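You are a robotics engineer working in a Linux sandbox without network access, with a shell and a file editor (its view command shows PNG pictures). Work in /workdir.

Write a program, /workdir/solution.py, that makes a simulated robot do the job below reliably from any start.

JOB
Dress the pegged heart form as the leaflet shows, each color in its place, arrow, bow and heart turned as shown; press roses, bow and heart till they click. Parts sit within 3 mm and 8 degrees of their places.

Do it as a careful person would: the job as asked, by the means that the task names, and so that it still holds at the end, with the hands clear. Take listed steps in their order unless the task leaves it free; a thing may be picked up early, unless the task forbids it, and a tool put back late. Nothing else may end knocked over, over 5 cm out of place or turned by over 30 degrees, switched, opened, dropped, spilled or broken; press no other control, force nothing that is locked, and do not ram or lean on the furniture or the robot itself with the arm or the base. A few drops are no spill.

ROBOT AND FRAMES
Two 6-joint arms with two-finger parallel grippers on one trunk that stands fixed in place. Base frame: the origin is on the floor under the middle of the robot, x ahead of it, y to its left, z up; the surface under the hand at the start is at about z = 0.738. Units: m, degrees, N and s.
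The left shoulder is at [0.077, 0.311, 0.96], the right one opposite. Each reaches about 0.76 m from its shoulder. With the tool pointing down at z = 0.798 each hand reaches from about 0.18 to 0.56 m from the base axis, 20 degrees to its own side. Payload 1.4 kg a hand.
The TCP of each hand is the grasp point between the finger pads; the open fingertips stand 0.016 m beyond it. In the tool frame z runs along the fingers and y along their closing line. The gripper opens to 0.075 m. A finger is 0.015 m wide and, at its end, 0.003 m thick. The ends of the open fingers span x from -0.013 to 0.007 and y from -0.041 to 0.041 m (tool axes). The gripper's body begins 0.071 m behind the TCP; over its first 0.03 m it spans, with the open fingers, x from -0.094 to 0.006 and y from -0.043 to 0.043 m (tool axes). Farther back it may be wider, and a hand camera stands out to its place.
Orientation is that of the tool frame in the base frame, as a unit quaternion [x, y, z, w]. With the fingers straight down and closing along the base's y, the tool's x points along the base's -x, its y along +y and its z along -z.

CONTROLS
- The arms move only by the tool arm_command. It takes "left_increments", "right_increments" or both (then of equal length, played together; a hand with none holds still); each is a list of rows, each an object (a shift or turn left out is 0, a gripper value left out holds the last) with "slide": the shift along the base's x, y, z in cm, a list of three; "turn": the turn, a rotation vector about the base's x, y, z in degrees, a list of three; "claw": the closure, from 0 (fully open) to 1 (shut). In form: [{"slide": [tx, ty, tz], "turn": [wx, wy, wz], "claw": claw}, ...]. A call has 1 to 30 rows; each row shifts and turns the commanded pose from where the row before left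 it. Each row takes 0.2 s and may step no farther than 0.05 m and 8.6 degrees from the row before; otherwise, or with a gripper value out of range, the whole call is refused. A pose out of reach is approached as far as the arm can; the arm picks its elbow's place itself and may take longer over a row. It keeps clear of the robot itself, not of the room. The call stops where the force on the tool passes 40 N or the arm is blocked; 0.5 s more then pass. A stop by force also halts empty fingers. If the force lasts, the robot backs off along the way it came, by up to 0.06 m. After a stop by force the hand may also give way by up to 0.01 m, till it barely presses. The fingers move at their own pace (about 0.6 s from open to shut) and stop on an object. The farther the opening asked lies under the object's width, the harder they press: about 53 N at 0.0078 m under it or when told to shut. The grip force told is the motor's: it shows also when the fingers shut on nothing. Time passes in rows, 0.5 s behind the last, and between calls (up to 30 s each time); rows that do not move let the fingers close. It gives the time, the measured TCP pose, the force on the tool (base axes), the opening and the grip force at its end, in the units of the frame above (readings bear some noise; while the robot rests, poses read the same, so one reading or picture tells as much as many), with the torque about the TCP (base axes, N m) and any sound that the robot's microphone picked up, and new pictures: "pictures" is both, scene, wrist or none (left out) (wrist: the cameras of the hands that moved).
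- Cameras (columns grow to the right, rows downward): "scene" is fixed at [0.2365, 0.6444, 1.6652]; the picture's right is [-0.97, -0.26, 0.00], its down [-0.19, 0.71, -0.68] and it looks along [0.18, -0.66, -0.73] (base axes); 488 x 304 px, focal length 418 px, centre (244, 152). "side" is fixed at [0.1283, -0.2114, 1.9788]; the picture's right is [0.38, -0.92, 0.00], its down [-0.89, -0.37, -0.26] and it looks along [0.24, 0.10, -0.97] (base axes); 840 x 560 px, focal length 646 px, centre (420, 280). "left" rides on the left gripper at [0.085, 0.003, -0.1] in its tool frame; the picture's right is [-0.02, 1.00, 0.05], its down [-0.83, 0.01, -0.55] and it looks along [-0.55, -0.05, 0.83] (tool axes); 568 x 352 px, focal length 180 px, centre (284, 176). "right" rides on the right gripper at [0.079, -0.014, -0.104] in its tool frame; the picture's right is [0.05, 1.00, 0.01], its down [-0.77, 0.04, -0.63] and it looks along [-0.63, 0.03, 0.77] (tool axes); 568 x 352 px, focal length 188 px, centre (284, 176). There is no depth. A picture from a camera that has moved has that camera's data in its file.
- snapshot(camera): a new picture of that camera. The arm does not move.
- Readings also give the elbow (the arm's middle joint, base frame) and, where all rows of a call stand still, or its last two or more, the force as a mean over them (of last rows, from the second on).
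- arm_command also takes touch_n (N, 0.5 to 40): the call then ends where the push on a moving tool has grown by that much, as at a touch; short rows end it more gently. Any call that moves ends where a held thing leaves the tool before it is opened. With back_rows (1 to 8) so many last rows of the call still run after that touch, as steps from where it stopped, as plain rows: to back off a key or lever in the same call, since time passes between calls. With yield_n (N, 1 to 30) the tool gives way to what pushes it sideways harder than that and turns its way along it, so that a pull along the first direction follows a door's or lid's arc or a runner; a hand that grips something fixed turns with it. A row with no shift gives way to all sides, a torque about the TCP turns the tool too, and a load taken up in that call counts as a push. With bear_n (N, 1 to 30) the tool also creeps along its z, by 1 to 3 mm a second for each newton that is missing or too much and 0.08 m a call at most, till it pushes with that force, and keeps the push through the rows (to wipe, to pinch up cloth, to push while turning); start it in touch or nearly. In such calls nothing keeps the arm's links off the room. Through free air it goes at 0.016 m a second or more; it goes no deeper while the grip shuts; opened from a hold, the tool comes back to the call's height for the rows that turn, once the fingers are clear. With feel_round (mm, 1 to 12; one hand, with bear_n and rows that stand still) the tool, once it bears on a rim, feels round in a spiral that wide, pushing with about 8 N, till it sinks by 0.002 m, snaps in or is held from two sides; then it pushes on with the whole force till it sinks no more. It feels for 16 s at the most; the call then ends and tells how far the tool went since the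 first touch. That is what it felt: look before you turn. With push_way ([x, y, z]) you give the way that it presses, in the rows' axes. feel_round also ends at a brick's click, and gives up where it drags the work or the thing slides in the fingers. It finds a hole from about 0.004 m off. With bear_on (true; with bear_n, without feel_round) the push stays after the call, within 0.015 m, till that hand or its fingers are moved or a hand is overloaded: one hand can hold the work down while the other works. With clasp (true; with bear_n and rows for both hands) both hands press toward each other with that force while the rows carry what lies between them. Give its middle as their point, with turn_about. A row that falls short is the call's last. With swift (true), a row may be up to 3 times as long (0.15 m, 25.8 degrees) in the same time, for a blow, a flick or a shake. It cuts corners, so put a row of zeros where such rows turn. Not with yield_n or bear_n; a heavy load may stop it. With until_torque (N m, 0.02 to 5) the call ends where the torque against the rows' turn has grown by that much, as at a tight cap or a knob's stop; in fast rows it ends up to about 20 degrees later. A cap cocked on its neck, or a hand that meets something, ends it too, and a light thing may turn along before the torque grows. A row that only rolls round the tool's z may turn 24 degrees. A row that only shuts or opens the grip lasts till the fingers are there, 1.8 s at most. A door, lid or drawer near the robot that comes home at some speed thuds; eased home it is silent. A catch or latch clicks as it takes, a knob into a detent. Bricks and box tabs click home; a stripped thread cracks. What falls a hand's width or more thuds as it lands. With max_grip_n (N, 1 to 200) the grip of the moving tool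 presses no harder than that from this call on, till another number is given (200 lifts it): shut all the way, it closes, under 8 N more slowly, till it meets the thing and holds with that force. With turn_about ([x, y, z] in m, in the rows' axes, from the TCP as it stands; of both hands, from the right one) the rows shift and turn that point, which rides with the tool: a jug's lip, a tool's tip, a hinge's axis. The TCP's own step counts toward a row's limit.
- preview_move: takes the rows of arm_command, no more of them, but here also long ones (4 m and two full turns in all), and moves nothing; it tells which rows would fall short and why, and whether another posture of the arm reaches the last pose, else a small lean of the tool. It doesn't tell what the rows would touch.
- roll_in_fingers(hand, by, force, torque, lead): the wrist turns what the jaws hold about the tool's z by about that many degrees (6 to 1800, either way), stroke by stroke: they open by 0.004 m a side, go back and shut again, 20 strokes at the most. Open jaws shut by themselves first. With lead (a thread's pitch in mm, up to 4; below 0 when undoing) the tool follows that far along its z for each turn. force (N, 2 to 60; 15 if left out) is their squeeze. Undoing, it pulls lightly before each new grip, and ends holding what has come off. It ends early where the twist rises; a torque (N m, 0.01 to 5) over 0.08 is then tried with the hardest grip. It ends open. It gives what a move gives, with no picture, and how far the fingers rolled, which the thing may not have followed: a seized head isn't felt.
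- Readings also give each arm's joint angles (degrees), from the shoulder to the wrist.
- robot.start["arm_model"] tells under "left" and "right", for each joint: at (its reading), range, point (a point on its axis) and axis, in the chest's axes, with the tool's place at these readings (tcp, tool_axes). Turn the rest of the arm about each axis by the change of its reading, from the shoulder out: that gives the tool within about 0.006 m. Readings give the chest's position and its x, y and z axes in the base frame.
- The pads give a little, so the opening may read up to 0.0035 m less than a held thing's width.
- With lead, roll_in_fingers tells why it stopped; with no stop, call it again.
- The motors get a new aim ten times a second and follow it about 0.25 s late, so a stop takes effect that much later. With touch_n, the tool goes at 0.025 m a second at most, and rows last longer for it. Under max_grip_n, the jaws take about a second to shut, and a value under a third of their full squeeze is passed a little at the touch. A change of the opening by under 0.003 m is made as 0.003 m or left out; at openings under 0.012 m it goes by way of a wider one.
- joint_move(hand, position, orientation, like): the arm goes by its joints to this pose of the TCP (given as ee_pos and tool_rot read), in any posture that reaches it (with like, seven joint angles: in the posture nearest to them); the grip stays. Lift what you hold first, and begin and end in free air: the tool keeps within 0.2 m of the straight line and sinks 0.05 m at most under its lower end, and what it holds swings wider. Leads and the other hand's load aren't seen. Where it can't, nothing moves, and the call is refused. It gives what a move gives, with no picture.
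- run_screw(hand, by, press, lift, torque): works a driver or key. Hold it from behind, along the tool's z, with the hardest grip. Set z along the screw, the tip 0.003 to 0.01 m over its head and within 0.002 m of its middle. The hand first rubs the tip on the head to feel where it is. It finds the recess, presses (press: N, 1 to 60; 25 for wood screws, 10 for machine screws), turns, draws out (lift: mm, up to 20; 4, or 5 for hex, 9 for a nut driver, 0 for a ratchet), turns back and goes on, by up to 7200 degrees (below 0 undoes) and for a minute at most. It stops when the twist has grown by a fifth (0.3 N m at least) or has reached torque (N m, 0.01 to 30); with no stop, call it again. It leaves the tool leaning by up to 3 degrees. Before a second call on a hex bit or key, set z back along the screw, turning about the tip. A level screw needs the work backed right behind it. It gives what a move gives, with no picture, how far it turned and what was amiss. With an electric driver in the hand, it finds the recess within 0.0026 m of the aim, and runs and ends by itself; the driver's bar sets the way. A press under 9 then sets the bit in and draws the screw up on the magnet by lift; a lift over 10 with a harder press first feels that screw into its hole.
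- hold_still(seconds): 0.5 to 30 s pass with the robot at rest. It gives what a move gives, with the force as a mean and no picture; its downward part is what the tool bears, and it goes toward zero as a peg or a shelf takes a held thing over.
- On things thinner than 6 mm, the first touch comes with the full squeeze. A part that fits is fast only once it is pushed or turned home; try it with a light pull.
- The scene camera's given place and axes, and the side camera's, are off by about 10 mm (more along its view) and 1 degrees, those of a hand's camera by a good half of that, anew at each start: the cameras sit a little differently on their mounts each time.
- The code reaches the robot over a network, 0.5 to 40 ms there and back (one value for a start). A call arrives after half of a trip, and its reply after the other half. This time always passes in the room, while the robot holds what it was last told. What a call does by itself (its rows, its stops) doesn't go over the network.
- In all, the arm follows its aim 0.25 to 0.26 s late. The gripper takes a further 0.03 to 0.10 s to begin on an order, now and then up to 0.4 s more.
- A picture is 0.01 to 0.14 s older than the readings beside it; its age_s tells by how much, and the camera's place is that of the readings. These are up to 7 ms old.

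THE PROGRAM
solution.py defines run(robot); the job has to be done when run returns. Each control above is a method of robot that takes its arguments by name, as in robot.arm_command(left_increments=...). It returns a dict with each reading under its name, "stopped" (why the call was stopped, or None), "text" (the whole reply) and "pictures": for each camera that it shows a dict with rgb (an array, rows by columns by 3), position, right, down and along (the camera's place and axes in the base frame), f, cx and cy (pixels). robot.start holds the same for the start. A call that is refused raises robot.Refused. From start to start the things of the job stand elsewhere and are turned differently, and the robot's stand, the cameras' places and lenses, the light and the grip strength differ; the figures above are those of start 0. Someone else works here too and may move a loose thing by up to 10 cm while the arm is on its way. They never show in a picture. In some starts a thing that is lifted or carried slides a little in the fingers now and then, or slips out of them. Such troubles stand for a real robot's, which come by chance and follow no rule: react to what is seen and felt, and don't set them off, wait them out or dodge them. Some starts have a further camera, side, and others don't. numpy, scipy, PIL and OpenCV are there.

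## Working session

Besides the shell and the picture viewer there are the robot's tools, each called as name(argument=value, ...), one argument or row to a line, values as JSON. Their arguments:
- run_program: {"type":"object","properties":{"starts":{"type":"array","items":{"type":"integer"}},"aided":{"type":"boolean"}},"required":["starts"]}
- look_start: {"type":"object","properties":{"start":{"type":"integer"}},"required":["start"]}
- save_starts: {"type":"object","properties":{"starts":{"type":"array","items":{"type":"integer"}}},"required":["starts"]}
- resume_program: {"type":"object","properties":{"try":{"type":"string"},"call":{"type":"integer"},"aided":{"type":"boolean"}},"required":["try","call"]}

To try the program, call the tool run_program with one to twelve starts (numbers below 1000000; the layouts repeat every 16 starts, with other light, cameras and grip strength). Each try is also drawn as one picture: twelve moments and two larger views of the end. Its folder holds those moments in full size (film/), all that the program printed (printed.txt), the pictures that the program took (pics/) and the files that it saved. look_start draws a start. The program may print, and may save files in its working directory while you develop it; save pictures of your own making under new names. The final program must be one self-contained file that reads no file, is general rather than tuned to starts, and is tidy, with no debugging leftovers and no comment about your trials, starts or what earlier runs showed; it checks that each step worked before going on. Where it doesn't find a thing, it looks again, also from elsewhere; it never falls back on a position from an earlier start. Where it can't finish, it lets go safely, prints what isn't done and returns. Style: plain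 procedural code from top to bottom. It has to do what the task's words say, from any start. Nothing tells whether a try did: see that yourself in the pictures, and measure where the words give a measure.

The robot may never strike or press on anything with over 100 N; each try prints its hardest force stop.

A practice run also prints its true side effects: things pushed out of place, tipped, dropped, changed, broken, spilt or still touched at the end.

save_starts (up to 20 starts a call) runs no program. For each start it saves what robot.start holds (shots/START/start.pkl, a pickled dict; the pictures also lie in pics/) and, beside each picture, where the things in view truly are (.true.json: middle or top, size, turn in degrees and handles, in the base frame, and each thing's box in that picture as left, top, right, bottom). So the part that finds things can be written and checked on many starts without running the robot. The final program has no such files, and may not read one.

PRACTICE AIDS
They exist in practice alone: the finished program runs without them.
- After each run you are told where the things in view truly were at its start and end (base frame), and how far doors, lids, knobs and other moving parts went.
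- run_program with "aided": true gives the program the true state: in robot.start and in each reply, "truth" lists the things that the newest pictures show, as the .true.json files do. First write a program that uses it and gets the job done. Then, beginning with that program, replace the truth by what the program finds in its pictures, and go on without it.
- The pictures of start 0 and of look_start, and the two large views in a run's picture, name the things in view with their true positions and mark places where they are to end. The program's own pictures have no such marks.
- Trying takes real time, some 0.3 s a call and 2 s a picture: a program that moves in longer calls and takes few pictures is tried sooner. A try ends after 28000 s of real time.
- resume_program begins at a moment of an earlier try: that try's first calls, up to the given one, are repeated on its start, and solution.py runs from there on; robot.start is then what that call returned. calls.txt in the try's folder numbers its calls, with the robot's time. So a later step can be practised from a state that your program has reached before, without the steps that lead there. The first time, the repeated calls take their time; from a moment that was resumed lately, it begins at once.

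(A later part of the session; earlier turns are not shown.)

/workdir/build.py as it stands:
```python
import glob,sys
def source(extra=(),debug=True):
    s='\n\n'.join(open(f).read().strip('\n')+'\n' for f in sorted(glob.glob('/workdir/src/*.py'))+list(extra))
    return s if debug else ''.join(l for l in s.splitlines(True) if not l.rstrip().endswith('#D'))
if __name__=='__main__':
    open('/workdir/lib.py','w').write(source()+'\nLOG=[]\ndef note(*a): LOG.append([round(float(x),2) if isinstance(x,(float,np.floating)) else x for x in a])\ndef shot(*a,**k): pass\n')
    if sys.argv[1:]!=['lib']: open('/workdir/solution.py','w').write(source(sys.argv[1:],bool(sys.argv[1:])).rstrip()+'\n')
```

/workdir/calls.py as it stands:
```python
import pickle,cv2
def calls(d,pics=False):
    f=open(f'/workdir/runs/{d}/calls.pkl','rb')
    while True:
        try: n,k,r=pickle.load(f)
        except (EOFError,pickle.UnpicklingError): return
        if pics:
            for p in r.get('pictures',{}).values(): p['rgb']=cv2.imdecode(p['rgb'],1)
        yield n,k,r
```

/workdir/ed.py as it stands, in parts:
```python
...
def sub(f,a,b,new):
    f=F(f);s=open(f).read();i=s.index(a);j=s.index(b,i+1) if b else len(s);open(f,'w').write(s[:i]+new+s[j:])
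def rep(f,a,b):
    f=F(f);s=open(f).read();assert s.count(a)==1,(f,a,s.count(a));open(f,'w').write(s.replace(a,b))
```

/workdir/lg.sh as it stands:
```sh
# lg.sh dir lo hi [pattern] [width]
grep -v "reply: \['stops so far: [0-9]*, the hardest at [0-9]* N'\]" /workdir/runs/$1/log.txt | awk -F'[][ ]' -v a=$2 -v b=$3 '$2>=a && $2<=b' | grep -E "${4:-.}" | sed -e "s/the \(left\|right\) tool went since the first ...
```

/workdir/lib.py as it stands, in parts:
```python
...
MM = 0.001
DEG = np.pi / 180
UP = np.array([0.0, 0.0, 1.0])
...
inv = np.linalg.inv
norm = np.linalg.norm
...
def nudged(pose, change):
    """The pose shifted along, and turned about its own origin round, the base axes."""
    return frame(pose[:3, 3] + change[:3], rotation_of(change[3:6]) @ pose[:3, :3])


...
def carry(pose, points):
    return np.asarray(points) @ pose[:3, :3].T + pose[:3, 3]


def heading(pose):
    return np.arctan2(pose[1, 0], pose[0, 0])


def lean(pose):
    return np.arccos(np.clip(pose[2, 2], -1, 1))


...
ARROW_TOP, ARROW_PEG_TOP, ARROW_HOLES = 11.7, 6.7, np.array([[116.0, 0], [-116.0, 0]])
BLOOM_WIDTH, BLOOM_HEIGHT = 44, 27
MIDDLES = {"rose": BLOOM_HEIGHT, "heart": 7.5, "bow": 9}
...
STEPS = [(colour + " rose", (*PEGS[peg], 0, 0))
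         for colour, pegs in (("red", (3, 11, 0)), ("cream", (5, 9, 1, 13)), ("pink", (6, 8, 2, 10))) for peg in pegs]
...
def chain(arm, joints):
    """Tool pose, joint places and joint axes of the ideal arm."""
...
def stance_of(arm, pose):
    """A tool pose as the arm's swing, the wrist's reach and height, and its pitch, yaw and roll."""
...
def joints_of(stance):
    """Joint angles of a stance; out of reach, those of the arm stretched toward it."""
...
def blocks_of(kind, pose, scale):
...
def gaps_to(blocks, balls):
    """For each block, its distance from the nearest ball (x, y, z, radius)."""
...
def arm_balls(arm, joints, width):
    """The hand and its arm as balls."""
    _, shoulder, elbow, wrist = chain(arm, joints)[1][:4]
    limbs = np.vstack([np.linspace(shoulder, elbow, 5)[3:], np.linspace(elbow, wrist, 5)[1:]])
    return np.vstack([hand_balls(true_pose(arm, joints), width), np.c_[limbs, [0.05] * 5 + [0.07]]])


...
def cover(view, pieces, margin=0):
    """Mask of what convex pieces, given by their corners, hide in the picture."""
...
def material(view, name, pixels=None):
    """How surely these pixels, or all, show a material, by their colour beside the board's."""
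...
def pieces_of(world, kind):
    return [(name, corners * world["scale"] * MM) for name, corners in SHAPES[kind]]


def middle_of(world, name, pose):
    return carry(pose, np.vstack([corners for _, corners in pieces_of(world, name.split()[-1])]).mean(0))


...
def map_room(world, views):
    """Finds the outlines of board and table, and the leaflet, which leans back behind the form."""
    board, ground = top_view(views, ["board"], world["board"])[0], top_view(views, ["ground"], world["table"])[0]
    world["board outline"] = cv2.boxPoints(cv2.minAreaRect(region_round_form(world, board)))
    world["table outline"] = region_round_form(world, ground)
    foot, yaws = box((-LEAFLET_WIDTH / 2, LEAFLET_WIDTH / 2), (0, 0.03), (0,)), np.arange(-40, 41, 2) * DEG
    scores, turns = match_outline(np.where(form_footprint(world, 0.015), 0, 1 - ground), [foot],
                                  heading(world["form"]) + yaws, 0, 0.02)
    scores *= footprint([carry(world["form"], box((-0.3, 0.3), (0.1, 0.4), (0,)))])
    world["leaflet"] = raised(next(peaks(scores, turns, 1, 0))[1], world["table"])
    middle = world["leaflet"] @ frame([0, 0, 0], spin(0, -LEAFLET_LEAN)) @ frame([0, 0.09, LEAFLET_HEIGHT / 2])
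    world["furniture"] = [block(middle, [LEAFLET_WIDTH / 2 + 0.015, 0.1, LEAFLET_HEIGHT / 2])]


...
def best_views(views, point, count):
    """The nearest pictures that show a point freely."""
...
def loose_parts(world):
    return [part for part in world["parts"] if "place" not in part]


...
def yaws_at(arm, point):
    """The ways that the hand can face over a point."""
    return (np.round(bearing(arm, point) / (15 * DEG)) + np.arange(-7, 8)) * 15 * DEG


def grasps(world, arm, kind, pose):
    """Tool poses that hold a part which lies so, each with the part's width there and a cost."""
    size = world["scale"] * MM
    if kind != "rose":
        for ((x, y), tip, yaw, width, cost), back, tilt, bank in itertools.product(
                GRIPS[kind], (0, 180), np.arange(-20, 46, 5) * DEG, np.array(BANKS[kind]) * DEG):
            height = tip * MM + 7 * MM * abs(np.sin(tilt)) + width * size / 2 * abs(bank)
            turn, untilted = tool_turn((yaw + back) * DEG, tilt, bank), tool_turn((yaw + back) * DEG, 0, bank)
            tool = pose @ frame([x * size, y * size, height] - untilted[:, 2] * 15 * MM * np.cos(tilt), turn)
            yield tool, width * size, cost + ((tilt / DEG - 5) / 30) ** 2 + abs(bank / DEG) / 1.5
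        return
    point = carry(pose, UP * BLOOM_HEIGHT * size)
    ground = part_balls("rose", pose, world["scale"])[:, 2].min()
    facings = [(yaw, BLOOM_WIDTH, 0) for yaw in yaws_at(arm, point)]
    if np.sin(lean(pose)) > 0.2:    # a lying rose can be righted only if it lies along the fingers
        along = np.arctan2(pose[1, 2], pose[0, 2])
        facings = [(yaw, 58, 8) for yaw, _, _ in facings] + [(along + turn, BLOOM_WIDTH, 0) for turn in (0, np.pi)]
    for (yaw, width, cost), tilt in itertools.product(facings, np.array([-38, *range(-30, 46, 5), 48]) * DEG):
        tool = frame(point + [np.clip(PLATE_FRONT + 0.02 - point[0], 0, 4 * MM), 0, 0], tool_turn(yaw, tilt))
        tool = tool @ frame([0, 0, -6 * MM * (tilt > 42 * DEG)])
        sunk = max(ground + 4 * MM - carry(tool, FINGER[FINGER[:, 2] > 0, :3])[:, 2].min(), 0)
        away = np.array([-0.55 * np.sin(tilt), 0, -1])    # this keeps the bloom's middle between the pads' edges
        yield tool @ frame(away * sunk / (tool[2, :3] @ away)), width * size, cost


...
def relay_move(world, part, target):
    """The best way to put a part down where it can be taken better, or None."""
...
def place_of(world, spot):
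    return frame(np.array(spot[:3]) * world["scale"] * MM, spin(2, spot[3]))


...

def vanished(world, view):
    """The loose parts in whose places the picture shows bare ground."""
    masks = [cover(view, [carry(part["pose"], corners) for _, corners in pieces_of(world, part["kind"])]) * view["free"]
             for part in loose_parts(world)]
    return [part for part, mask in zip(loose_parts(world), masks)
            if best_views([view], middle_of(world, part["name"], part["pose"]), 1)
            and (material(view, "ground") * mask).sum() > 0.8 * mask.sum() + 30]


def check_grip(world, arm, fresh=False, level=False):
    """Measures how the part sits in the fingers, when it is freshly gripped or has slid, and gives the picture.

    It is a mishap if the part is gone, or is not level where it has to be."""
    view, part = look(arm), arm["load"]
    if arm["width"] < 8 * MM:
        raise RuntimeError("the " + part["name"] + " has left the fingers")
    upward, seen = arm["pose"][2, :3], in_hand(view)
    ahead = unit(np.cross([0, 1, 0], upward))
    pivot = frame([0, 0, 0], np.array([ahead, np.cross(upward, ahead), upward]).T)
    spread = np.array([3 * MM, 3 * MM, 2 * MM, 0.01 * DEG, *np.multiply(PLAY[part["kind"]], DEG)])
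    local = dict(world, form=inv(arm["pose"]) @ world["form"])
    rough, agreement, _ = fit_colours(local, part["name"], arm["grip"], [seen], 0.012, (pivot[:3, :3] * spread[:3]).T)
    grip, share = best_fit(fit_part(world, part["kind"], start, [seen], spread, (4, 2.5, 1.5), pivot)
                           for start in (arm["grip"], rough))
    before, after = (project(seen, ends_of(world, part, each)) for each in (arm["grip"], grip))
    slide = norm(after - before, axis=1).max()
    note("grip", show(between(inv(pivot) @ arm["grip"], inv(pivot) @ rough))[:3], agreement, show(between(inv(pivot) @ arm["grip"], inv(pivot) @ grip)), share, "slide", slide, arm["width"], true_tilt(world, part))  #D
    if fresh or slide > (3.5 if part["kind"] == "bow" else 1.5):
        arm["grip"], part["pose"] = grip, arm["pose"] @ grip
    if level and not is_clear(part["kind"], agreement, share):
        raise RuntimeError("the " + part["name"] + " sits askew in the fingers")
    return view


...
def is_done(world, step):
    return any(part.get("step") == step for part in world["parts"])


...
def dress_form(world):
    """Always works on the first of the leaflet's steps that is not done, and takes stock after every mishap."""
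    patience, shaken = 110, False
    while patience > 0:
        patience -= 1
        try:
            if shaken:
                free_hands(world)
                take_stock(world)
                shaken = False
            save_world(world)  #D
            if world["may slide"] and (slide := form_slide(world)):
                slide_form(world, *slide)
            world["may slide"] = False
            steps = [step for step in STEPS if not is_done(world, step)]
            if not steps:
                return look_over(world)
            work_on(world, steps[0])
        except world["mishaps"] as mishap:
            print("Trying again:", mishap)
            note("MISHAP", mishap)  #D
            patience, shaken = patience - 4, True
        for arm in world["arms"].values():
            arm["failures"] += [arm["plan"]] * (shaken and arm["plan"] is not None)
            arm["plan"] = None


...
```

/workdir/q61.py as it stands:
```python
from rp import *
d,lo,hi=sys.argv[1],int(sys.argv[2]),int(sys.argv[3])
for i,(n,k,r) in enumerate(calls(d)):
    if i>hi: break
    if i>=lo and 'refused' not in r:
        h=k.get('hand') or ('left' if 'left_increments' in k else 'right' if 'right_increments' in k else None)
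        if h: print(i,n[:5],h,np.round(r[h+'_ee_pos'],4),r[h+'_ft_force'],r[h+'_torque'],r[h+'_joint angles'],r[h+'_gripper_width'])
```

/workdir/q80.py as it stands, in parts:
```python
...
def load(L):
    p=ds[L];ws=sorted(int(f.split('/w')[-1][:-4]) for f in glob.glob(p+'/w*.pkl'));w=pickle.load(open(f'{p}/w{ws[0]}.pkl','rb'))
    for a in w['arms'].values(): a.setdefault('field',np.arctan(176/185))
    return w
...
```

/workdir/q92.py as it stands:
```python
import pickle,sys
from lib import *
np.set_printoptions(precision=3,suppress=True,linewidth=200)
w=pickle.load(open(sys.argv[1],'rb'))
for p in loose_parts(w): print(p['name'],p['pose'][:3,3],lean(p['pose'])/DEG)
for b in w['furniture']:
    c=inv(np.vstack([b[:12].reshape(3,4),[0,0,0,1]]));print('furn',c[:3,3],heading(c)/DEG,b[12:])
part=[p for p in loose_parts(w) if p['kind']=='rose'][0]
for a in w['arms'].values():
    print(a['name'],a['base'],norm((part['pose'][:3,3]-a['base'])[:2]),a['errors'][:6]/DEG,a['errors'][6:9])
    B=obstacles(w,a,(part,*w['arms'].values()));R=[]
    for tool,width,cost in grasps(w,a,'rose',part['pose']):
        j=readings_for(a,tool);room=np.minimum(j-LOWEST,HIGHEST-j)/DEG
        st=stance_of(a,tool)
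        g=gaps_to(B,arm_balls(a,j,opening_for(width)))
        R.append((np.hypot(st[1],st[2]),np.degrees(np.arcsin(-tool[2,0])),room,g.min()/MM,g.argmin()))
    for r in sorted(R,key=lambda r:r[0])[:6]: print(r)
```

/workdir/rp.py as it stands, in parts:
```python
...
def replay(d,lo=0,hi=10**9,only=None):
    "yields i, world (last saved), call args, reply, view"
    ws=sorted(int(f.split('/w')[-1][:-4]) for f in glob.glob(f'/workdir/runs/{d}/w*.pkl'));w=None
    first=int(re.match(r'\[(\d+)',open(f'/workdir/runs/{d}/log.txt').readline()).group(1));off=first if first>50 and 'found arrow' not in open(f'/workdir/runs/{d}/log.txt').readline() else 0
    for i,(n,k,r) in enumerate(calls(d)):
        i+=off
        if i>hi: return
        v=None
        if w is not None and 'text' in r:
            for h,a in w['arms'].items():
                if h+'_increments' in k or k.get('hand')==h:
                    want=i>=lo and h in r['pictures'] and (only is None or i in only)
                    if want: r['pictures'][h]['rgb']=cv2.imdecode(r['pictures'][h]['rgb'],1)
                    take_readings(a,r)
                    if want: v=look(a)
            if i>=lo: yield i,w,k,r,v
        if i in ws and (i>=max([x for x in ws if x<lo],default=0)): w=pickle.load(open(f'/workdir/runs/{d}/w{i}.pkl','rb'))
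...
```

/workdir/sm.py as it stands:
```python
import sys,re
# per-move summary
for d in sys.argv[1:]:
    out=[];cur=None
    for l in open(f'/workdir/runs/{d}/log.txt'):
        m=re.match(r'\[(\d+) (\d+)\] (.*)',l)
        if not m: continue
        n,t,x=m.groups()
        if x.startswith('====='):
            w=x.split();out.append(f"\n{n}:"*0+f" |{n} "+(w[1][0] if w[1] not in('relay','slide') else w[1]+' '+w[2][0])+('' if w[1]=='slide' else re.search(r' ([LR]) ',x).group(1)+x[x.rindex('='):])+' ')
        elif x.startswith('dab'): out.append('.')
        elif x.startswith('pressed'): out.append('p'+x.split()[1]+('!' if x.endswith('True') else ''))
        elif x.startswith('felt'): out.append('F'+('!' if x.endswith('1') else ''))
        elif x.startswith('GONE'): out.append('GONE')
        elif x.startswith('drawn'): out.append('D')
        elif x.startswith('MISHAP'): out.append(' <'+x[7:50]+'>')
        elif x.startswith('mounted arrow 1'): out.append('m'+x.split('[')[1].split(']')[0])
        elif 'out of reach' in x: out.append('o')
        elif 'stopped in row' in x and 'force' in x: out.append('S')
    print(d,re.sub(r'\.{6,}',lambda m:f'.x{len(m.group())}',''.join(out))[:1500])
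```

View /workdir/v/m.png

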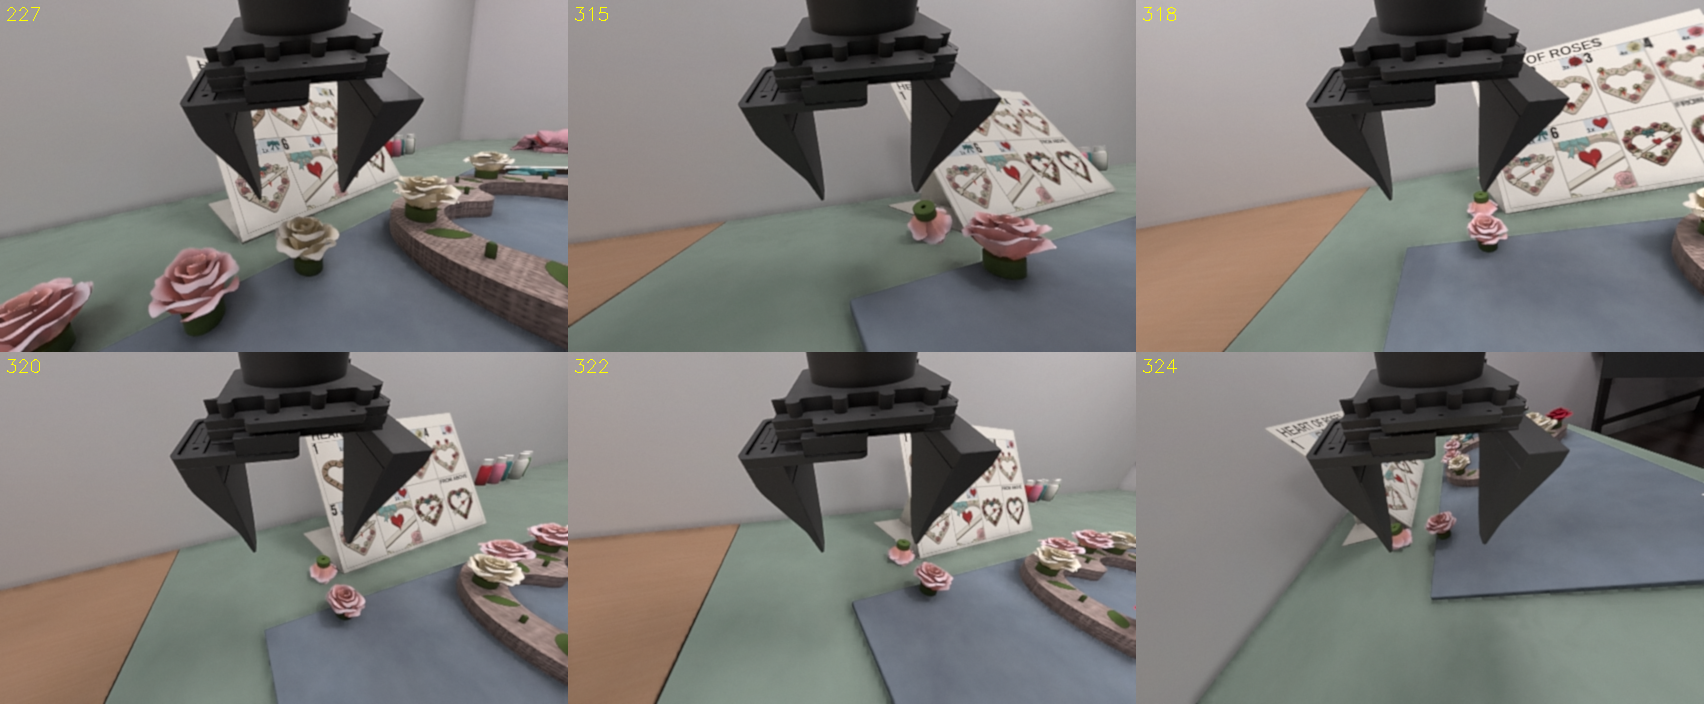

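```bash
cd /workdir && cat > q93.py <<'E'
from rp import *
import pickle
np.set_printoptions(precision=3,suppress=True,linewidth=200)
d='036_start4001'
w0=pickle.load(open(f'runs/{d}/w290.pkl','rb'))
part=[p for p in loose_parts(w0) if p['pose'][0,3]>0.66][0]
B=blocks_of('rose',part['pose'],w0['scale'])
last={}
for i,w,k,r,v in replay(d,250,316,only=()):
    h=k.get('hand') or ('left' if 'left_increments' in k else 'right')
    a=w['arms'][h];balls=arm_balls(a,a['joints'],a['width'])
    g=gaps_to(B,balls).min()
    # commanded path
    m=9
    if h in last and h+'_increments' in k:
        T=last[h]
        for row in k[h+'_increments']:
            T=nudged(T,np.r_[np.array(row.get('slide',[0]*3))/100,np.array(row.get('turn',[0]*3))*DEG])
            m=min(m,gaps_to(B,arm_balls(a,joints_of(stance_of(a,T)),a['width'])).min())
    last[h]=chain(a,a['joints'])[0]
    if min(g,m)<0.09 or r['pictures']: print(i,h,a['pose'][:3,3],round(g/MM),round(m/MM),list(r['pictures']),r['t'])
E
python3 q93.py; cat rp.py | head -40
```

```text
252 left [ 0.403 -0.154  0.842] 284 271 ['left'] 486.6
256 right [0.429 0.121 0.826] 201 192 ['right'] 501.1
257 right [0.43  0.121 0.805] 190 181 ['right'] 502.9
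258 right [0.43  0.121 0.781] 178 173 ['right'] 504.9
259 right [0.43  0.121 0.781] 183 183 ['right'] 506.5
262 right [ 0.608 -0.257  0.835] 383 202 ['right'] 513.5
263 right [ 0.608 -0.254  0.811] 368 361 ['right'] 515.3
274 right [ 0.609 -0.256  0.84 ] 372 368 ['right'] 532.1
278 left [0.439 0.135 0.893] 216 209 ['left'] 543.2
280 left [0.398 0.148 0.894] 260 224 ['left'] 546.5
282 left [0.445 0.081 0.907] 236 234 ['left'] 551.0
284 left [0.443 0.066 0.915] 248 236 ['left'] 553.6
288 right [0.496 0.03  0.952] 243 236 ['right'] 566.2
290 right [0.477 0.068 0.867] 185 181 ['right'] 569.7
292 right [0.509 0.16  0.828] 115 114 ['right'] 574.8
293 right [0.504 0.158 0.798] 114 113 ['right'] 576.8
295 right [0.503 0.159 0.782] 114 114 ['right'] 580.1
296 right [0.503 0.159 0.782] 120 121 ['right'] 581.9
299 right [ 0.607 -0.148  0.835] 268 137 ['right'] 590.1
300 right [ 0.607 -0.145  0.81 ] 256 252 ['right'] 591.8
311 right [ 0.611 -0.143  0.853] 264 256 ['right'] 609.3
315 left [0.667 0.191 0.822] 32 25 ['left'] 627.6
316 left [0.667 0.191 0.822] 32 32 [] 628.8
from W import *
from calls import calls
import re
def replay(d,lo=0,hi=10**9,only=None):
    "yields i, world (last saved), call args, reply, view"
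    ws=sorted(int(f.split('/w')[-1][:-4]) for f in glob.glob(f'/workdir/runs/{d}/w*.pkl'));w=None
    first=int(re.match(r'\[(\d+)',open(f'/workdir/runs/{d}/log.txt').readline()).group(1));off=first if first>50 and 'found arrow' not in open(f'/workdir/runs/{d}/log.txt').readline() else 0
    for i,(n,k,r) in enumerate(calls(d)):
        i+=off
        if i>hi: return
        v=None
        if w is not None and 'text' in r:
            for h,a in w['arms'].items():
                if h+'_increments' in k or k.get('hand')==h:
                    want=i>=lo and h in r['pictures'] and (only is None or i in only)
                    if want: r['pictures'][h]['rgb']=cv2.imdecode(r['pictures'][h]['rgb'],1)
                    take_readings(a,r)
                    if want: v=look(a)
            if i>=lo: yield i,w,k,r,v
        if i in ws and (i>=max([x for x in ws if x<lo],default=0)): w=pickle.load(open(f'/workdir/runs/{d}/w{i}.pkl','rb'))
def log(d): return [(int(m.group(1)),m.group(2)) for m in (re.match(r'\[(\d+) \d+\] (.*)',l) for l in open(f'/workdir/runs/{d}/log.txt')) if m]
```

```bash
cd /workdir && cat > q94.py <<'E'
import json,glob,numpy as np
rng=np.random.default_rng(0);R=[]
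for i in range(16,32):
    o=[]
    for f in glob.glob(f'shots/{i}/pics/*.true.json'):
        for t in json.load(open(f))['things']:
            t.pop('box',None)
            if t not in o:o.append(t)
    for t in o:
        if 'rose' in t['name']:
            a=rng.uniform(0,2*np.pi,2000);d=rng.uniform(.05,.11,2000)
            p=np.array(t['centre'][:2])+np.c_[np.cos(a),np.sin(a)]*d[:,None]
            R.append(np.minimum(*[np.linalg.norm(p-[.06,s*.31],axis=1) for s in(1,-1)]))
R=np.array(R);print(R.shape)
for r in(.67,.68,.69,.70,.71,.72,.73,.75):print(r,(R>r).mean().round(4))
E
python3 q94.py
```

```text
(176, 2000)
0.67 0.0163
0.68 0.0118
0.69 0.008
0.7 0.0052
0.71 0.0034
0.72 0.0021
0.73 0.0012
0.75 0.0004
```

```bash
cd /workdir && cat ed.py res.sh; cat e_res.py; python3 - <<'E'
from ed import *
rep('60','''    point = carry(pose, UP * BLOOM_HEIGHT * size)
    ground''','''    bloom, socket = carry(pose, np.outer([BLOOM_HEIGHT, SOCKET_HEIGHT], UP) * size)
    ground''')
rep('60','''for yaw in yaws_at(arm, point)]
    if np.sin''','''for yaw in yaws_at(arm, bloom)]
    if np.sin''')
rep('60','''np.array([-38, *range(-30, 46, 5), 48]) * DEG):
''','''np.array([-38, *range(-30, 46, 5), 48, 52, 56]) * DEG):
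        flat = tilt > 50 * DEG    # so the hand reaches farthest, but only what stands high above the ground
        point = socket if flat and socket[2] > bloom[2] else bloom
''')
rep('60','''(tool[2, :3] @ away)), width * size, cost
''','''(tool[2, :3] @ away)), width * size, cost + 10 * flat
''')
rep('15','''BLOOM_WIDTH, BLOOM_HEIGHT = 44, 27''','''BLOOM_WIDTH, BLOOM_HEIGHT, SOCKET_HEIGHT = 44, 27, 7''')
E
python3 build.py lib; cat >> q92.py <<'E'
step=[s for s in STEPS if not is_done(w,s)][0];target=w['form']@place_of(w,step[1])
import time;t=time.time()
m=relay_move(w,part,target);print(time.time()-t)
if m:
    T=part['pose']@m['hold'];print(m['cost'],m['arm']['name'],np.degrees(np.arcsin(-T[2,0])),m['goal'][:3,3],lean(m['goal'])/DEG,lean(m['rest'])/DEG)
E
python3 q92.py runs/036_start4001/w384.pkl | tail -17 | cut -c1-220
```

```text
import glob
def F(f): return glob.glob(f'/workdir/src/{f}*')[0] if f[0].isdigit() else '/workdir/'+f
def sub(f,a,b,new):
    f=F(f);s=open(f).read();i=s.index(a);j=s.index(b,i+1) if b else len(s);open(f,'w').write(s[:i]+new+s[j:])
def rep(f,a,b):
    f=F(f);s=open(f).read();assert s.count(a)==1,(f,a,s.count(a));open(f,'w').write(s.replace(a,b))
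# usage: res.sh WORLDFILE CALL [first:last steps]
cat > e_res.py <<X
def run(robot):
    robot=wrap_robot(robot);robot.n=$2;world=load_world(robot,'/workdir/$1')
    dress_form(world)
    for arm in world["arms"].values(): park(world, arm)
X
python3 build.py dev.py e_res.py
def run(robot):
    robot=wrap_robot(robot);robot.n=87;world=load_world(robot,'/workdir/runs/017_start0/w87.pkl')
    for step in STEPS[:]: do_step(world,step)
    for arm in world["arms"].values(): park(world, arm)
pink rose [0.721 0.089 0.78 ] 180.0
furn [ 0.87  -0.14   0.838] -86.23484936591578 [0.215 0.1   0.15  0.   ]
left [0.06 0.3  0.96] 0.693937533930243 [-0.567 -0.902  0.012 -4.825 -1.264  0.173] [-0.008 -0.     0.004]
(np.float64(0.49470836392100953), np.float64(56.00000000000001), array([122.548,  39.32 ,  21.797,  78.559,  84.233, 116.484]), np.float64(-8.293651960880943), np.int64(3))
(np.float64(0.49840540872316313), np.float64(56.00000000000001), array([125.554,  37.496,  17.799,  75.5  ,  76.879, 109.312]), np.float64(-1.4574761889454557), np.int64(3))
(np.float64(0.502587744968921), np.float64(56.00000000000001), array([119.598,  35.24 ,  12.914,  71.96 ,  69.472, 106.078]), np.float64(-9.51087145897872), np.int64(3))
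(np.float64(0.5071194997873627), np.float64(52.00000000000001), array([122.596,  32.047,   4.004,  64.058,  84.395, 116.343]), np.float64(-8.506478664822598), np.int64(3))
(np.float64(0.5106134334815678), np.float64(52.00000000000001), array([125.317,  27.831,  -4.838,  58.532,  77.685, 108.62 ]), np.float64(-0.0658493241346425), np.int64(3))
(np.float64(0.5136292136681926), np.float64(56.00000000000001), array([128.283,  26.936,  -4.835,  59.636,  62.633,  98.068]), np.float64(10.363216557909476), np.int64(3))
right [ 0.06 -0.3   0.96] 0.7669346695833104 [-0.733 -1.28  -0.015  2.509 -1.93  -2.106] [ 0.008  0.    -0.003]
(np.float64(0.5674995414642231), np.float64(56.00000000000001), array([108.362,  27.01 ,  -4.522,  71.601,  86.819, 116.399]), np.float64(6.310085573516061), np.int64(3))
(np.float64(0.5728147150268741), np.float64(56.00000000000001), array([111.082,  27.142,  -4.521,  70.291,  72.214, 106.301]), np.float64(-6.881394835943335), np.int64(16))
(np.float64(0.5735192154577431), np.float64(56.00000000000001), array([105.657,  27.171,  -4.521,  69.988,  74.612, 109.443]), np.float64(16.542234545349615), np.int64(3))
(np.float64(0.5799424833184488), np.float64(52.00000000000001), array([108.376,  28.236,  -4.52 ,  66.352,  86.771, 116.442]), np.float64(8.20106438776498), np.int64(16))
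(np.float64(0.5849696574309695), np.float64(52.00000000000001), array([110.841,  28.349,  -4.518,  65.044,  73.101, 105.51 ]), np.float64(2.663825750763467), np.int64(16))
(np.float64(0.5856364279242057), np.float64(52.00000000000001), array([105.924,  28.375,  -4.518,  64.743,  75.595, 108.569]), np.float64(19.54633059124633), np.int64(0))
0.09178924560546875
```

```bash
cd /workdir && python3 - <<'E'
from ed import *
rep('60','''        point = socket if flat and socket[2] > bloom[2] else bloom
''','''        point, width = (socket, SOCKET_WIDTH) if flat and lean(pose) > 115 * DEG else (bloom, width)
''')
rep('15','''BLOOM_WIDTH, BLOOM_HEIGHT, SOCKET_HEIGHT = 44, 27, 7''','''BLOOM_WIDTH, BLOOM_HEIGHT, SOCKET_WIDTH, SOCKET_HEIGHT = 44, 27, 23, 5''')
E
python3 build.py lib; python3 q92.py runs/036_start4001/w384.pkl | tail -17 | cut -c1-220 | grep -v "0\.5[6-9]"
```

```text
pink rose [0.721 0.089 0.78 ] 180.0
furn [ 0.87  -0.14   0.838] -86.23484936591578 [0.215 0.1   0.15  0.   ]
(np.float64(0.494658181205136), np.float64(56.00000000000001), array([122.548,  39.589,  21.858,  78.351,  84.233, 116.484]), np.float64(-0.6868200221052945), np.int64(3))
(np.float64(0.49835944037396046), np.float64(56.00000000000001), array([125.554,  37.767,  17.866,  75.297,  76.879, 109.312]), np.float64(-1.234561469882406), np.int64(3))
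(np.float64(0.5025465434262099), np.float64(56.00000000000001), array([119.598,  35.514,  12.993,  71.764,  69.472, 106.078]), np.float64(0.4591373236502716), np.int64(3))
(np.float64(0.5071206999692157), np.float64(52.00000000000001), array([122.596,  32.3  ,   4.042,  63.844,  84.395, 116.343]), np.float64(-0.704420826368235), np.int64(3))
(np.float64(0.5136005495251119), np.float64(56.00000000000001), array([128.283,  27.167,  -4.835,  59.405,  62.633,  98.068]), np.float64(4.960952965084828), np.int64(3))
right [ 0.06 -0.3   0.96] 0.7669346695833104 [-0.733 -1.28  -0.015  2.509 -1.93  -2.106] [ 0.008  0.    -0.003]
0.09686899185180664
```

```bash
cd /workdir && cat > q95.py <<'E'
import pickle,glob,re
from lib import *
np.set_printoptions(precision=1,suppress=True,linewidth=200)
L={}
for d in sorted(glob.glob('runs/03[0-6]_*')):
    ws=sorted(int(f.split('/w')[-1][:-4]) for f in glob.glob(d+'/w*.pkl'))
    if not ws: continue
    w=pickle.load(open(f'{d}/w{ws[0]}.pkl','rb'));T=inv(w['form'])@w['leaflet']
    L.setdefault(int(d.split('start')[1])%16,[]).append(np.r_[T[:2,3]/MM,heading(T)/DEG])
for k in sorted(L): print(k,len(L[k]),np.median(L[k],0),np.array(L[k])[:,0]-np.median(L[k],0)[0])
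E
python3 q95.py
```

```text
0 3 [ 12.4 209.9   4. ] [-0.5  3.3  0. ]
1 4 [-50.8 239.9   4. ] [-0.3  1.8 -0.4  0.3]
2 3 [ 81.3 218.4   2. ] [ 0.9 -3.1  0. ]
3 7 [137.6 198.5 -16. ] [ 0.1  0.3  0.3 -0.1  0.  -0.1 -2.3]
4 5 [ -8.9 208.2  -6. ] [-1.9  0.8  1.4  0.  -0.4]
5 3 [-136.6  236.3    2. ] [ 0.   4.8 -1.8]
6 8 [ 54.5 237.9   4. ] [-2.9  0.2  1.8  0.  -0.3 -1.5  0.5 -0. ]
7 3 [ 34.  245.6 -10. ] [ 0.5 -0.4  0. ]
8 5 [  7.5 242.4 -16. ] [ 0.   0.  -1.7 -0.7  0.8]
9 4 [-57.  243.3  -4. ] [-3.5  2.8  0.8 -0.8]
10 10 [135.8 152.1 -18. ] [ 0.4 -0.3 -0.   0.7 -2.7  0.  -5.2 -0.3  0.2  0.4]
11 7 [ -5.6 220.8  -0. ] [ 0.5  1.5  0.2 -0.4 -2.5 -0.1  0. ]
12 5 [ 67.9 221.2  -0. ] [ 1.1 -3.   0.   1.6 -5.5]
13 6 [-24.6 267.6   4. ] [-0.6 -1.8 -0.   0.6 30.8  0. ]
14 5 [ 54.5 207.3  -2. ] [ 2.5  2.3  0.  -0.  -0.2]
15 4 [ 61.4 231.5  -8. ] [ 0.2 -0.   0.  -0.6]
```

```bash
cd /workdir && python3 - <<'E'
from ed import *
rep('55','LEAFLET_WIDTH / 2 + 0.015','LEAFLET_WIDTH / 2 + 0.01')
E
python3 build.py lib; python3 q92.py runs/036_start4001/w384.pkl | tail -2 | cut -c1-220; sh res.sh runs/036_start4001/w384.pkl 384; sed -n '383,386p' runs/036_start4001/calls.txt | cut -c1-150
```

```text
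(np.float64(0.585642366010946), np.float64(52.00000000000001), array([105.924,  28.583,  -4.518,  64.535,  75.595, 108.569]), np.float64(21.420972855186736), np.int64(0))
0.08944916725158691
383 783.6 s arm_command
384 785.5 s arm_command
385 786.4 s joint_move
386 789.5 s arm_command
```

```bash
cd /workdir && python3 - <<'E'
import pickle
w=pickle.load(open('runs/036_start4001/w384.pkl','rb'));w['furniture'][0][12]-=0.005
pickle.dump(w,open('worlds/w4001.pkl','wb'))
E
python3 q92.py worlds/w4001.pkl | tail -2 | cut -c1-220; sh res.sh worlds/w4001.pkl 384
```

```text
20.116096258163452
16.321652591794304 left 56.00000000000001 [0.374 0.185 0.772] 88.00000000000001 62.0
```

resume_program(
  try="036_start4001",
  call=384,
)

```text
start 4001: the program ran to its end; ended at 1171 s after 157 calls; force stops 0; side effects: none; picture: runs/037_start4001/film.png
truly, at the start (base frame, m): pegged heart form middle [0.487, -0.19, 0.764], turned -89.0 degrees; cupid arrow middle [0.484, -0.525, 0.759], turned 24.0 degrees; pop-on rose middle [0.54, 0.106, 0.768], turned 79.0 degrees; pop-on rose middle [0.567, 0.2, 0.768], turned -23.0 degrees; pop-on rose middle [0.474, 0.254, 0.76], turned 114.0 degrees; pop-on rose middle [0.366, 0.217, 0.768], turned -170.0 degrees; pop-on rose middle [0.344, -0.011, 0.768], turned 157.0 degrees; pop-on rose middle [0.624, 0.034, 0.768], turned -152.0 degrees; pop-on rose middle [0.441, 0.05, 0.768], turned 91.0 degrees; pop-on rose middle [0.626, 0.114, 0.768], turned -23.0 degrees; pop-on rose middle [0.663, 0.201, 0.76], turned 107.0 degrees; pop-on rose middle [0.499, 0.171, 0.768], turned 129.0 degrees; pop-on rose middle [0.426, 0.129, 0.768], turned 155.0 degrees; ribbon bow middle [0.558, -0.409, 0.757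], turned -108.0 degrees; pop-on heart middle [0.362, -0.411, 0.756], turned -115.0 degrees; wreath project board middle [0.484, -0.179, 0.744], turned -88.0 degrees
truly, at the end (base frame, m): pegged heart form middle [0.486, -0.19, 0.764], turned -89.0 degrees; cupid arrow middle [0.493, -0.216, 0.78], turned -65.0 degrees; pop-on rose middle [0.489, -0.315, 0.789], turned 24.0 degrees; pop-on rose middle [0.484, -0.065, 0.789], turned -50.0 degrees; pop-on rose middle [0.359, -0.192, 0.789], turned 67.0 degrees; pop-on rose middle [0.402, -0.233, 0.789], turned 95.0 degrees; pop-on rose middle [0.596, -0.297, 0.789], turned 124.0 degrees; pop-on rose middle [0.4, -0.149, 0.789], turned 131.0 degrees; pop-on rose middle [0.592, -0.079, 0.789], turned 59.0 degrees; pop-on rose middle [0.445, -0.275, 0.789], turned -124.0 degrees; pop-on rose middle [0.541, -0.051, 0.789], turned -42.0 degrees; pop-on rose middle [0.611, -0.134, 0.789], turned 45.0 degrees; pop-on rose middle [0.613, -0.241, 0.789], turned 157.0 degrees; ribbon bow middle [0.574, -0.189, 0.778], turned -89.0 degrees; pop-on heart middle [0.497, -0.219, 0.79], turned -65.0 degrees
```

```bash
cd /workdir && python3 sm.py 037_start4001 036_start4009 036_start4011 036_start4013| cut -c1-1200; for d in runs/029_* runs/03[0-6]_*; do n=$(grep -c "Trying again" $d/printed.txt); if [ $n -gt 1 ]; then echo "$d $n $(tail -1 $d/printed.txt | cut -c1-30) | $(grep 'Trying again' $d/printed.txt | cut -c14-70| sort | uniq -c | sort -rn | head -1)"; fi; done; grep -n "40 N\|force on" runs/036_start4009/log.txt | head -3 | cut -c1-250
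```

```text
037_start4001  |384 relay pL=16.3 [37.4  18.47] 88.0  |416 relay pR=2.1 [37.41  6.13] 0.0  |446 pR=1.0 .p12! |464 aR=0.7 Fm2.47 |483 bR=6.1 D.p19! |507 hR=0.8 ....p19!
036_start4009  |91 slide f  |111 rR=0.8 .p12! |134 rR=0.8 .p12! |156 rR=4.0 .p19! |175 cR=0.9 .p19! |195 cR=1.0 ...p19! |220 cR=1.9 .x8p19! |250 cR=1.9 .p19! |274 pR=1.1 .p12! |295 pR=1.3  |316 pR=1.4 SF.p19! |352 pR=1.6 ....p12! |372 aR=1.3 Fm2.3 |397 bR=3.7 GONE |410 bR=3.7 D.p12! |429 hR=0.6 .....p19!
036_start4011  |90 slide f  |108 rR=0.6 .p12! |124 rL=1.0 .p19! |146 rL=1.0 .x7p12! |173 cR=1.3 .p12! |194 cL=1.2 .p19! |216 cR=3.0 .p12! |253 relay cR=9.3 [33.69 11.51] 96.0  |283 relay cL=2.0 [53.96 10.21] 0.0  |311 cL=1.3 GONE |326 cL=1.3 GONE |341 cL=1.3 GONE |356 cL=1.3 GONE |371 cL=1.3 .p19! |391 pR=1.6 .p12! |410 pL=3.4 .p12! |431 pR=2.4 .p19! |456 pL=1.2 .p12! |474 aR=4.8 Fm1.07 |498 bR=12.7  |498 relay bR=9.7 [ 58.48 -37.66] 0.0  |511 bR=4.8 .x7p12! |543 hR=0.7 .x16F.x16p26!
036_start4013  |90 slide f  |114 rR=2.0 .x9p26! |147 rR=0.8 .x6p12! |187 relay rL=7.4 [33.62 14.15] 96.0  |216 relay rL=5.2 [45.61 10.8 ] 0.0  |248 rL=2.8 .p12! |270 cR=1.1 .....p19! |296 cR=1.3 ....p19! |319 cR=3.5 ...p19! |354 relay cL=6.7 [35.32 11.18] 96.0  |382 relay cR=3.9 [41.63 -2.13] 0.0  |409 cR=2.4 ....p19! |431 pR=1.2 .p19! |451 pR=1.4 ....p19! |473 pR=3.0 .p26! |493 pL=8.3  |493 relay pR=2.0 [28.75 -5.14] 0.0  |506 pR=1.5 ..p12! |524 aR=2.7 Fm2.26 |543 bR=3.7 ...p19! |564 hR=1.6 .x16F.x6p32!
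runs/031_start1603 3 TimeoutError: watchdog |       2  the red rose does not go home
runs/031_start334 10 TimeoutError: watchdog |       9  no way to take the pink rose
runs/032_start1606 2 TimeoutError: watchdog |       1  the bow does not go home
runs/032_start2011 4 The form is dressed. |       2  the hand does not get to the cream rose
runs/033_start1610 2 The form is dressed. |       2  the arrow sits askew in the fingers
runs/033_start2012 7 TimeoutError: watchdog |       7  the fingers did not close on the red rose
runs/034_start1610 10 TimeoutError: watchdog |       5  no pink rose in sight
runs/034_start2010 2 The form is dressed. |       2  the pink rose sits askew in the fingers
runs/035_start3033 2 The form is dressed. |       1  stopped in row 7 (right hand): the held thing left the t
runs/036_start4001 10 TimeoutError: watchdog |      10  no way to take the pink rose
236:[332 651]   reply: ['stopped in row 8 (right hand): the force on the tool passed its limit at 40 N (the readings are from after the stop); the commanded pose is now the me']
```

```bash
cd /workdir && ./lg.sh 036_start4011 230 380 'GONE|=====|MISHAP|found|sight|set down' 170 | head -40; echo; ./lg.sh 036_start4013 85 360 'GONE|=====|MISHAP|found' 130 | head -50
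```

```text
[253 521] found cream rose [25.68 27.36 77.97] 180 180 1.4071
[253 521] ===== relay cream rose [25.68 27.36] R tilt48>-36 roll15>82 =9.3 [33.69 11.51] 96.0
[255 554] sight [0.48 6.73 1.8 ] 1.3514 [-0.78 14.12 2.29 3.62] 0.4943
[256 556] sight [-0.96 0.85 1.68] 1.3649 [-0.66 -5.32 1.95 -2.44] 0.5859
[257 558] sight [0.31 0.19 2.51] 1.2597 [ 0.52 -6.32 1.26 1.14] 0.3838
[264 574] set down [-0.63 -3.85 0.02 -0.53 0.6 -0.32] [-0.1 0.3 1. ]
[283 618] found cream rose [32.66 11.49 76.05] -29 62 1.368
[283 618] ===== relay cream rose [32.66 11.49] L tilt-5>57 roll3>-2 =2.0 [53.96 10.21] 0.0
[287 642] sight [-1.06 0.22 -0.04] 1.4425 [-1.41 -0. -0. 1.59] 0.75
[288 645] sight [-0.43 -1.25 0.08] 1.4289 [-0.73 -1.66 0.48 1.6 ] 0.7292
[289 647] sight [-0.33 -0.43 -0. ] 1.4453 [-0.13 -0.95 -1.63 0.38] 0.7103
[295 659] set down [-3.26 -1.28 -1.78 0.12 0.7 -0.22] [0.7 0.6 0. ]
[311 694] found cream rose [53.71 10.44 75.03] 0 0 1.0041
[311 694] ===== cream rose [53.71 10.44] L tilt25>25 roll-9>-52 =1.3
[315 707] sight [-1.39 1.67 -0.22] 1.0714 [-1.5 1.05 0.73 -0.99] 0.5258
[315 707] GONE ['arrow']
[326 732] found arrow [ 58.69 -52.81 74.96] 165 5 0.7947
[326 732] ===== cream rose [53.56 10.55] L tilt25>25 roll-9>-52 =1.3
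[330 744] sight [-0.55 1. -0.1 ] 1.0536 [-0.39 -0.07 0.52 1.13] 0.4947
[330 744] GONE ['arrow']
[341 765] found arrow [ 58.78 -52.74 74.96] 165 5 0.8386
[341 765] ===== cream rose [53.52 10.54] L tilt25>25 roll-9>-52 =1.3
[345 777] sight [-0.63 1.17 -0.12] 1.0648 [-0.01 0.23 0.34 -0.57] 0.5833
[345 777] GONE ['arrow']
[356 802] found arrow [ 58.78 -52.76 74.96] 165 5 0.8428
[356 802] ===== cream rose [53.52 10.56] L tilt25>25 roll-9>-52 =1.3
[360 814] sight [-0.7 0.96 -0.12] 1.0568 [ 0.27 -0.12 -0.45 0.3 ] 0.5312
[360 814] GONE ['arrow']
[371 836] found arrow [ 58.71 -52.82 74.96] 165 5 0.8368
[371 836] ===== cream rose [53.55 10.55] L tilt25>25 roll-9>-52 =1.3
[375 848] sight [-0.55 1.01 -0.11] 1.0654 [-0.37 0.39 0.34 -0.44] 0.5684
[376 850] sight [-0.39 0.04 -0.18] 1.1615 [ 0.47 -0.53 0.04 -0.87] 0.5743
[377 852] sight [-0.72 -0.33 -0.49] 1.2486 [ 0.48 -1.08 -1.33 -1.65] 0.6132

[90 161] found arrow [ 22.21 -75.09 73.14] -12 0 0.7647
[90 161] found bow [ 33.45 -56.12 74.01] -122 0 0.6275
[90 161] found heart [ 13.61 -57.23 74.01] 92 0 0.6986
[90 161] found red rose [ 45.52 -15.85 74.01] 0 0 0.9879
[90 161] found red rose [40.41 1.66 74.01] 0 0 0.8827
[90 161] found red rose [36.36 11.81 76.79] 180 180 0.863
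[90 161] found cream rose [ 35.51 -13.29 74.01] 0 0 0.9786
[90 161] found cream rose [38.28 -7.86 74.01] 0 0 1.0684
[90 161] found cream rose [28.96 -9.74 74.01] 0 0 0.956
[90 161] found cream rose [28.03 3.58 74.01] 0 0 0.9852
[90 161] found cream rose [46.5 -7.46 74.01] 0 0 1.0831
[90 161] found cream rose [29.67 -2.71 74.01] 0 0 1.0006
[90 161] found cream rose [22.97 -4.62 74.01] 0 0 0.9855
[90 161] found cream rose [52.52 8.58 76.79] 180 180 1.0957
[90 161] ===== slide form right [ 0.33 -0.22 0.76] [32. 0. 0. 0. 0. -0.]
[114 237] ===== red rose [40.41 1.66] R tilt20>20 roll3>-47 =2.0
[147 300] ===== red rose [ 45.52 -15.85] R tilt20>20 roll-4>-14 =0.8
[187 381] found red rose [36.16 12.04 76.79] 180 180 1.2052
[187 381] ===== relay red rose [36.16 12.04] L tilt48>-36 roll26>43 =7.4 [33.62 14.15] 96.0
[216 478] found red rose [34.7 14.37 74.12] -135 62 0.8791
[216 478] ===== relay red rose [34.7 14.37] L tilt-10>52 roll-94>-4 =5.2 [45.61 10.8 ] 0.0
[248 565] found red rose [46.1 10.27 73.14] 0 0 0.8266
[248 565] ===== red rose [46.1 10.27] L tilt30>30 roll-8>-21 =2.8
[270 608] ===== cream rose [38.28 -7.86] R tilt20>20 roll11>28 =1.1
[296 661] ===== cream rose [28.03 3.58] R tilt20>20 roll18>-62 =1.3
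[319 706] ===== cream rose [ 35.51 -13.29] R tilt20>20 roll-14>-95 =3.5
[354 781] found cream rose [52.53 9. 76.79] 180 180 1.3579
[354 781] ===== relay cream rose [52.53 9. ] L tilt48>-36 roll-9>45 =6.7 [35.32 11.18] 96.0
```

```bash
cd /workdir && python3 - <<'E'
from ed import *
sub('70','def vanished','def check_grip','''def vanished(world, view):
    """The loose parts near the camera in whose places the picture shows bare ground."""
    near = [part for part in loose_parts(world) if norm(part["pose"][:3, 3] - view["camera"][:3, 3]) < 0.35]
    masks = [cover(view, [carry(part["pose"], corners) for _, corners in pieces_of(world, part["kind"])]) * view["free"]
             for part in near]
    return [part for part, mask in zip(near, masks)
            if best_views([view], middle_of(world, part["name"], part["pose"]), 1)
            and (material(view, "ground") * mask).sum() > 0.8 * mask.sum() + 30]


''')
rep('80','''    """Always works on the first of the leaflet's steps that is not done, and takes stock after every mishap."""
    patience, shaken = 110, False
''','''    """Always works on the first of the leaflet's steps that is not done, and takes stock after every mishap.

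    A mishap that comes again and again wears the patience out sooner."""
    patience, shaken, troubles = 110, False, []
''')
rep('80','''            patience, shaken = patience - 4, True
''','''            troubles.append(str(mishap))
            patience, shaken = patience - 3 * troubles.count(str(mishap)), True
''')
E
./lg.sh 036_start4009 326 336 . 200; python3 q61.py 036_start4009 329 334 | cut -c1-200
```

```text
[328 644] grip [ 0.08 -0.37 0.01] 0.8963 [ 2.05 0.59 -0.58 0. -0.05 0. ] 0.6596 slide 1.519 0.0426 
[328 644] form [-1.26 -1.39 -0.3 -0.11 0.13 0.01] 0.9716
[329 646] grip [-0. 0.06 0. ] 0.8914 [-0.21 0.01 0.29 0. 0.02 -0. ] 0.5684 slide 0.1255 0.0426 
[329 646] form [ 1.15 -0.64 0.8 -0.22 -0.1 0.1 ] 0.9725
[329 646] before [-6.77 4.46 6.33 0.76 1.08 0.53]
[331 649] steered 2 [0. 0.17 0. 0.11 0.36 0. ]
[332 651] reply: ['the force on the tool passed its limit at 40 N (the readings are from after the stop)
[334 653] lowered [ 0.27 -0.14 -0.38] 0.0083 [-3.2 2.2 11.5]
[335 670] reply: [' [0.001, 0.0012, 0.0]']
[335 670] felt [ 1.16 1.07 -0.17] 0
329 arm_c right [ 0.31 -0.39  0.8 ] [-0.4, 0.2, -0.7] [0.03, 0.05, 0.02] [-17.8, 10.4, 0.0, 137.5, 20.2, 104.2, 41.0] 0.0426
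330 arm_c right [ 0.32 -0.4   0.8 ] [0.0, 0.8, -0.8] [-0.01, -0.01, 0.05] [-17.9, 10.4, 0.0, 137.4, 17.4, 104.7, 41.0] 0.0426
331 arm_c right [ 0.32 -0.4   0.8 ] [-1.5, -0.6, -0.2] [0.03, 0.01, -0.02] [-17.9, 10.7, 0.0, 137.4, 17.3, 104.9, 41.0] 0.0426
332 arm_c right [ 0.32 -0.4   0.8 ] [-0.7, 0.2, 3.8] [0.03, 0.05, -0.04] [-17.9, 11.7, 0.0, 137.4, 17.2, 104.9, 41.0] 0.0426
333 joint right [ 0.32 -0.4   0.8 ] [0.4, 0.8, 3.8] [0.05, 0.03, -0.01] [-17.9, 11.7, 0.0, 137.4, 17.2, 104.9, 41.0] 0.0426
334 arm_c right [ 0.32 -0.4   0.8 ] [-3.2, 2.2, 11.5] [0.06, 0.02, -0.01] [-17.8, 12.0, 0.0, 137.0, 17.6, 104.9, 41.0] 0.0426
```

```bash
cd /workdir && cat > lint.py <<'E'
import ast,re,builtins
s=open('solution.py').read()
t=ast.parse(s)
print(len(s.splitlines()),'lines; max len',max(map(len,s.splitlines())))
print([ (i+1,l) for i,l in enumerate(s.splitlines()) if re.search(r'\b(note|shot|save_world|wrap_robot|truth|open|pickle|show|describe)\(',l) or '#D' in l or len(l)>120])
names=[n.id for n in ast.walk(t) if isinstance(n,ast.Name) and isinstance(n.ctx,ast.Load)]
defs=[n.name for n in t.body if isinstance(n,ast.FunctionDef)]+[x.id for n in t.body if isinstance(n,ast.Assign) for x in ast.walk(n) if isinstance(x,ast.Name) and isinstance(x.ctx,ast.Store)]
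print('unused',[d for d in defs if d not in names])
stored=set(n.id for n in ast.walk(t) if isinstance(n,ast.Name) and isinstance(n.ctx,ast.Store))|set(n.name for n in ast.walk(t) if isinstance(n,(ast.FunctionDef,ast.ExceptHandler)))|set(n.arg for n in ast.walk(t) if isinstance(n,ast.arg))|set((a.asname or a.name) for n in ast.walk(t) if isinstance(n,(ast.Import,ast.ImportFrom)) for a in n.names)
print('undefined',set(names)-stored-set(dir(builtins)))
for f in ast.walk(t):
    if isinstance(f,ast.FunctionDef):
        L=set(n.id for n in ast.walk(f) if isinstance(n,ast.Name) and isinstance(n.ctx,ast.Load))
        S=set(n.id for n in ast.walk(f) if isinstance(n,ast.Name) and isinstance(n.ctx,ast.Store))|set(a.arg for a in f.args.args)
        u=S-L-{'_'}
        if u: print(f.name,u)
import solution
E
rm -rf src_v10; cp -r src src_v10; python3 build.py && python3 lint.py && md5sum solution.py && cp solution.py final_v10.py
```

```text
2122 lines; max len 120
[]
unused []
undefined set()
b145164831395cd3ea22d40b9e3b0634  solution.py
```

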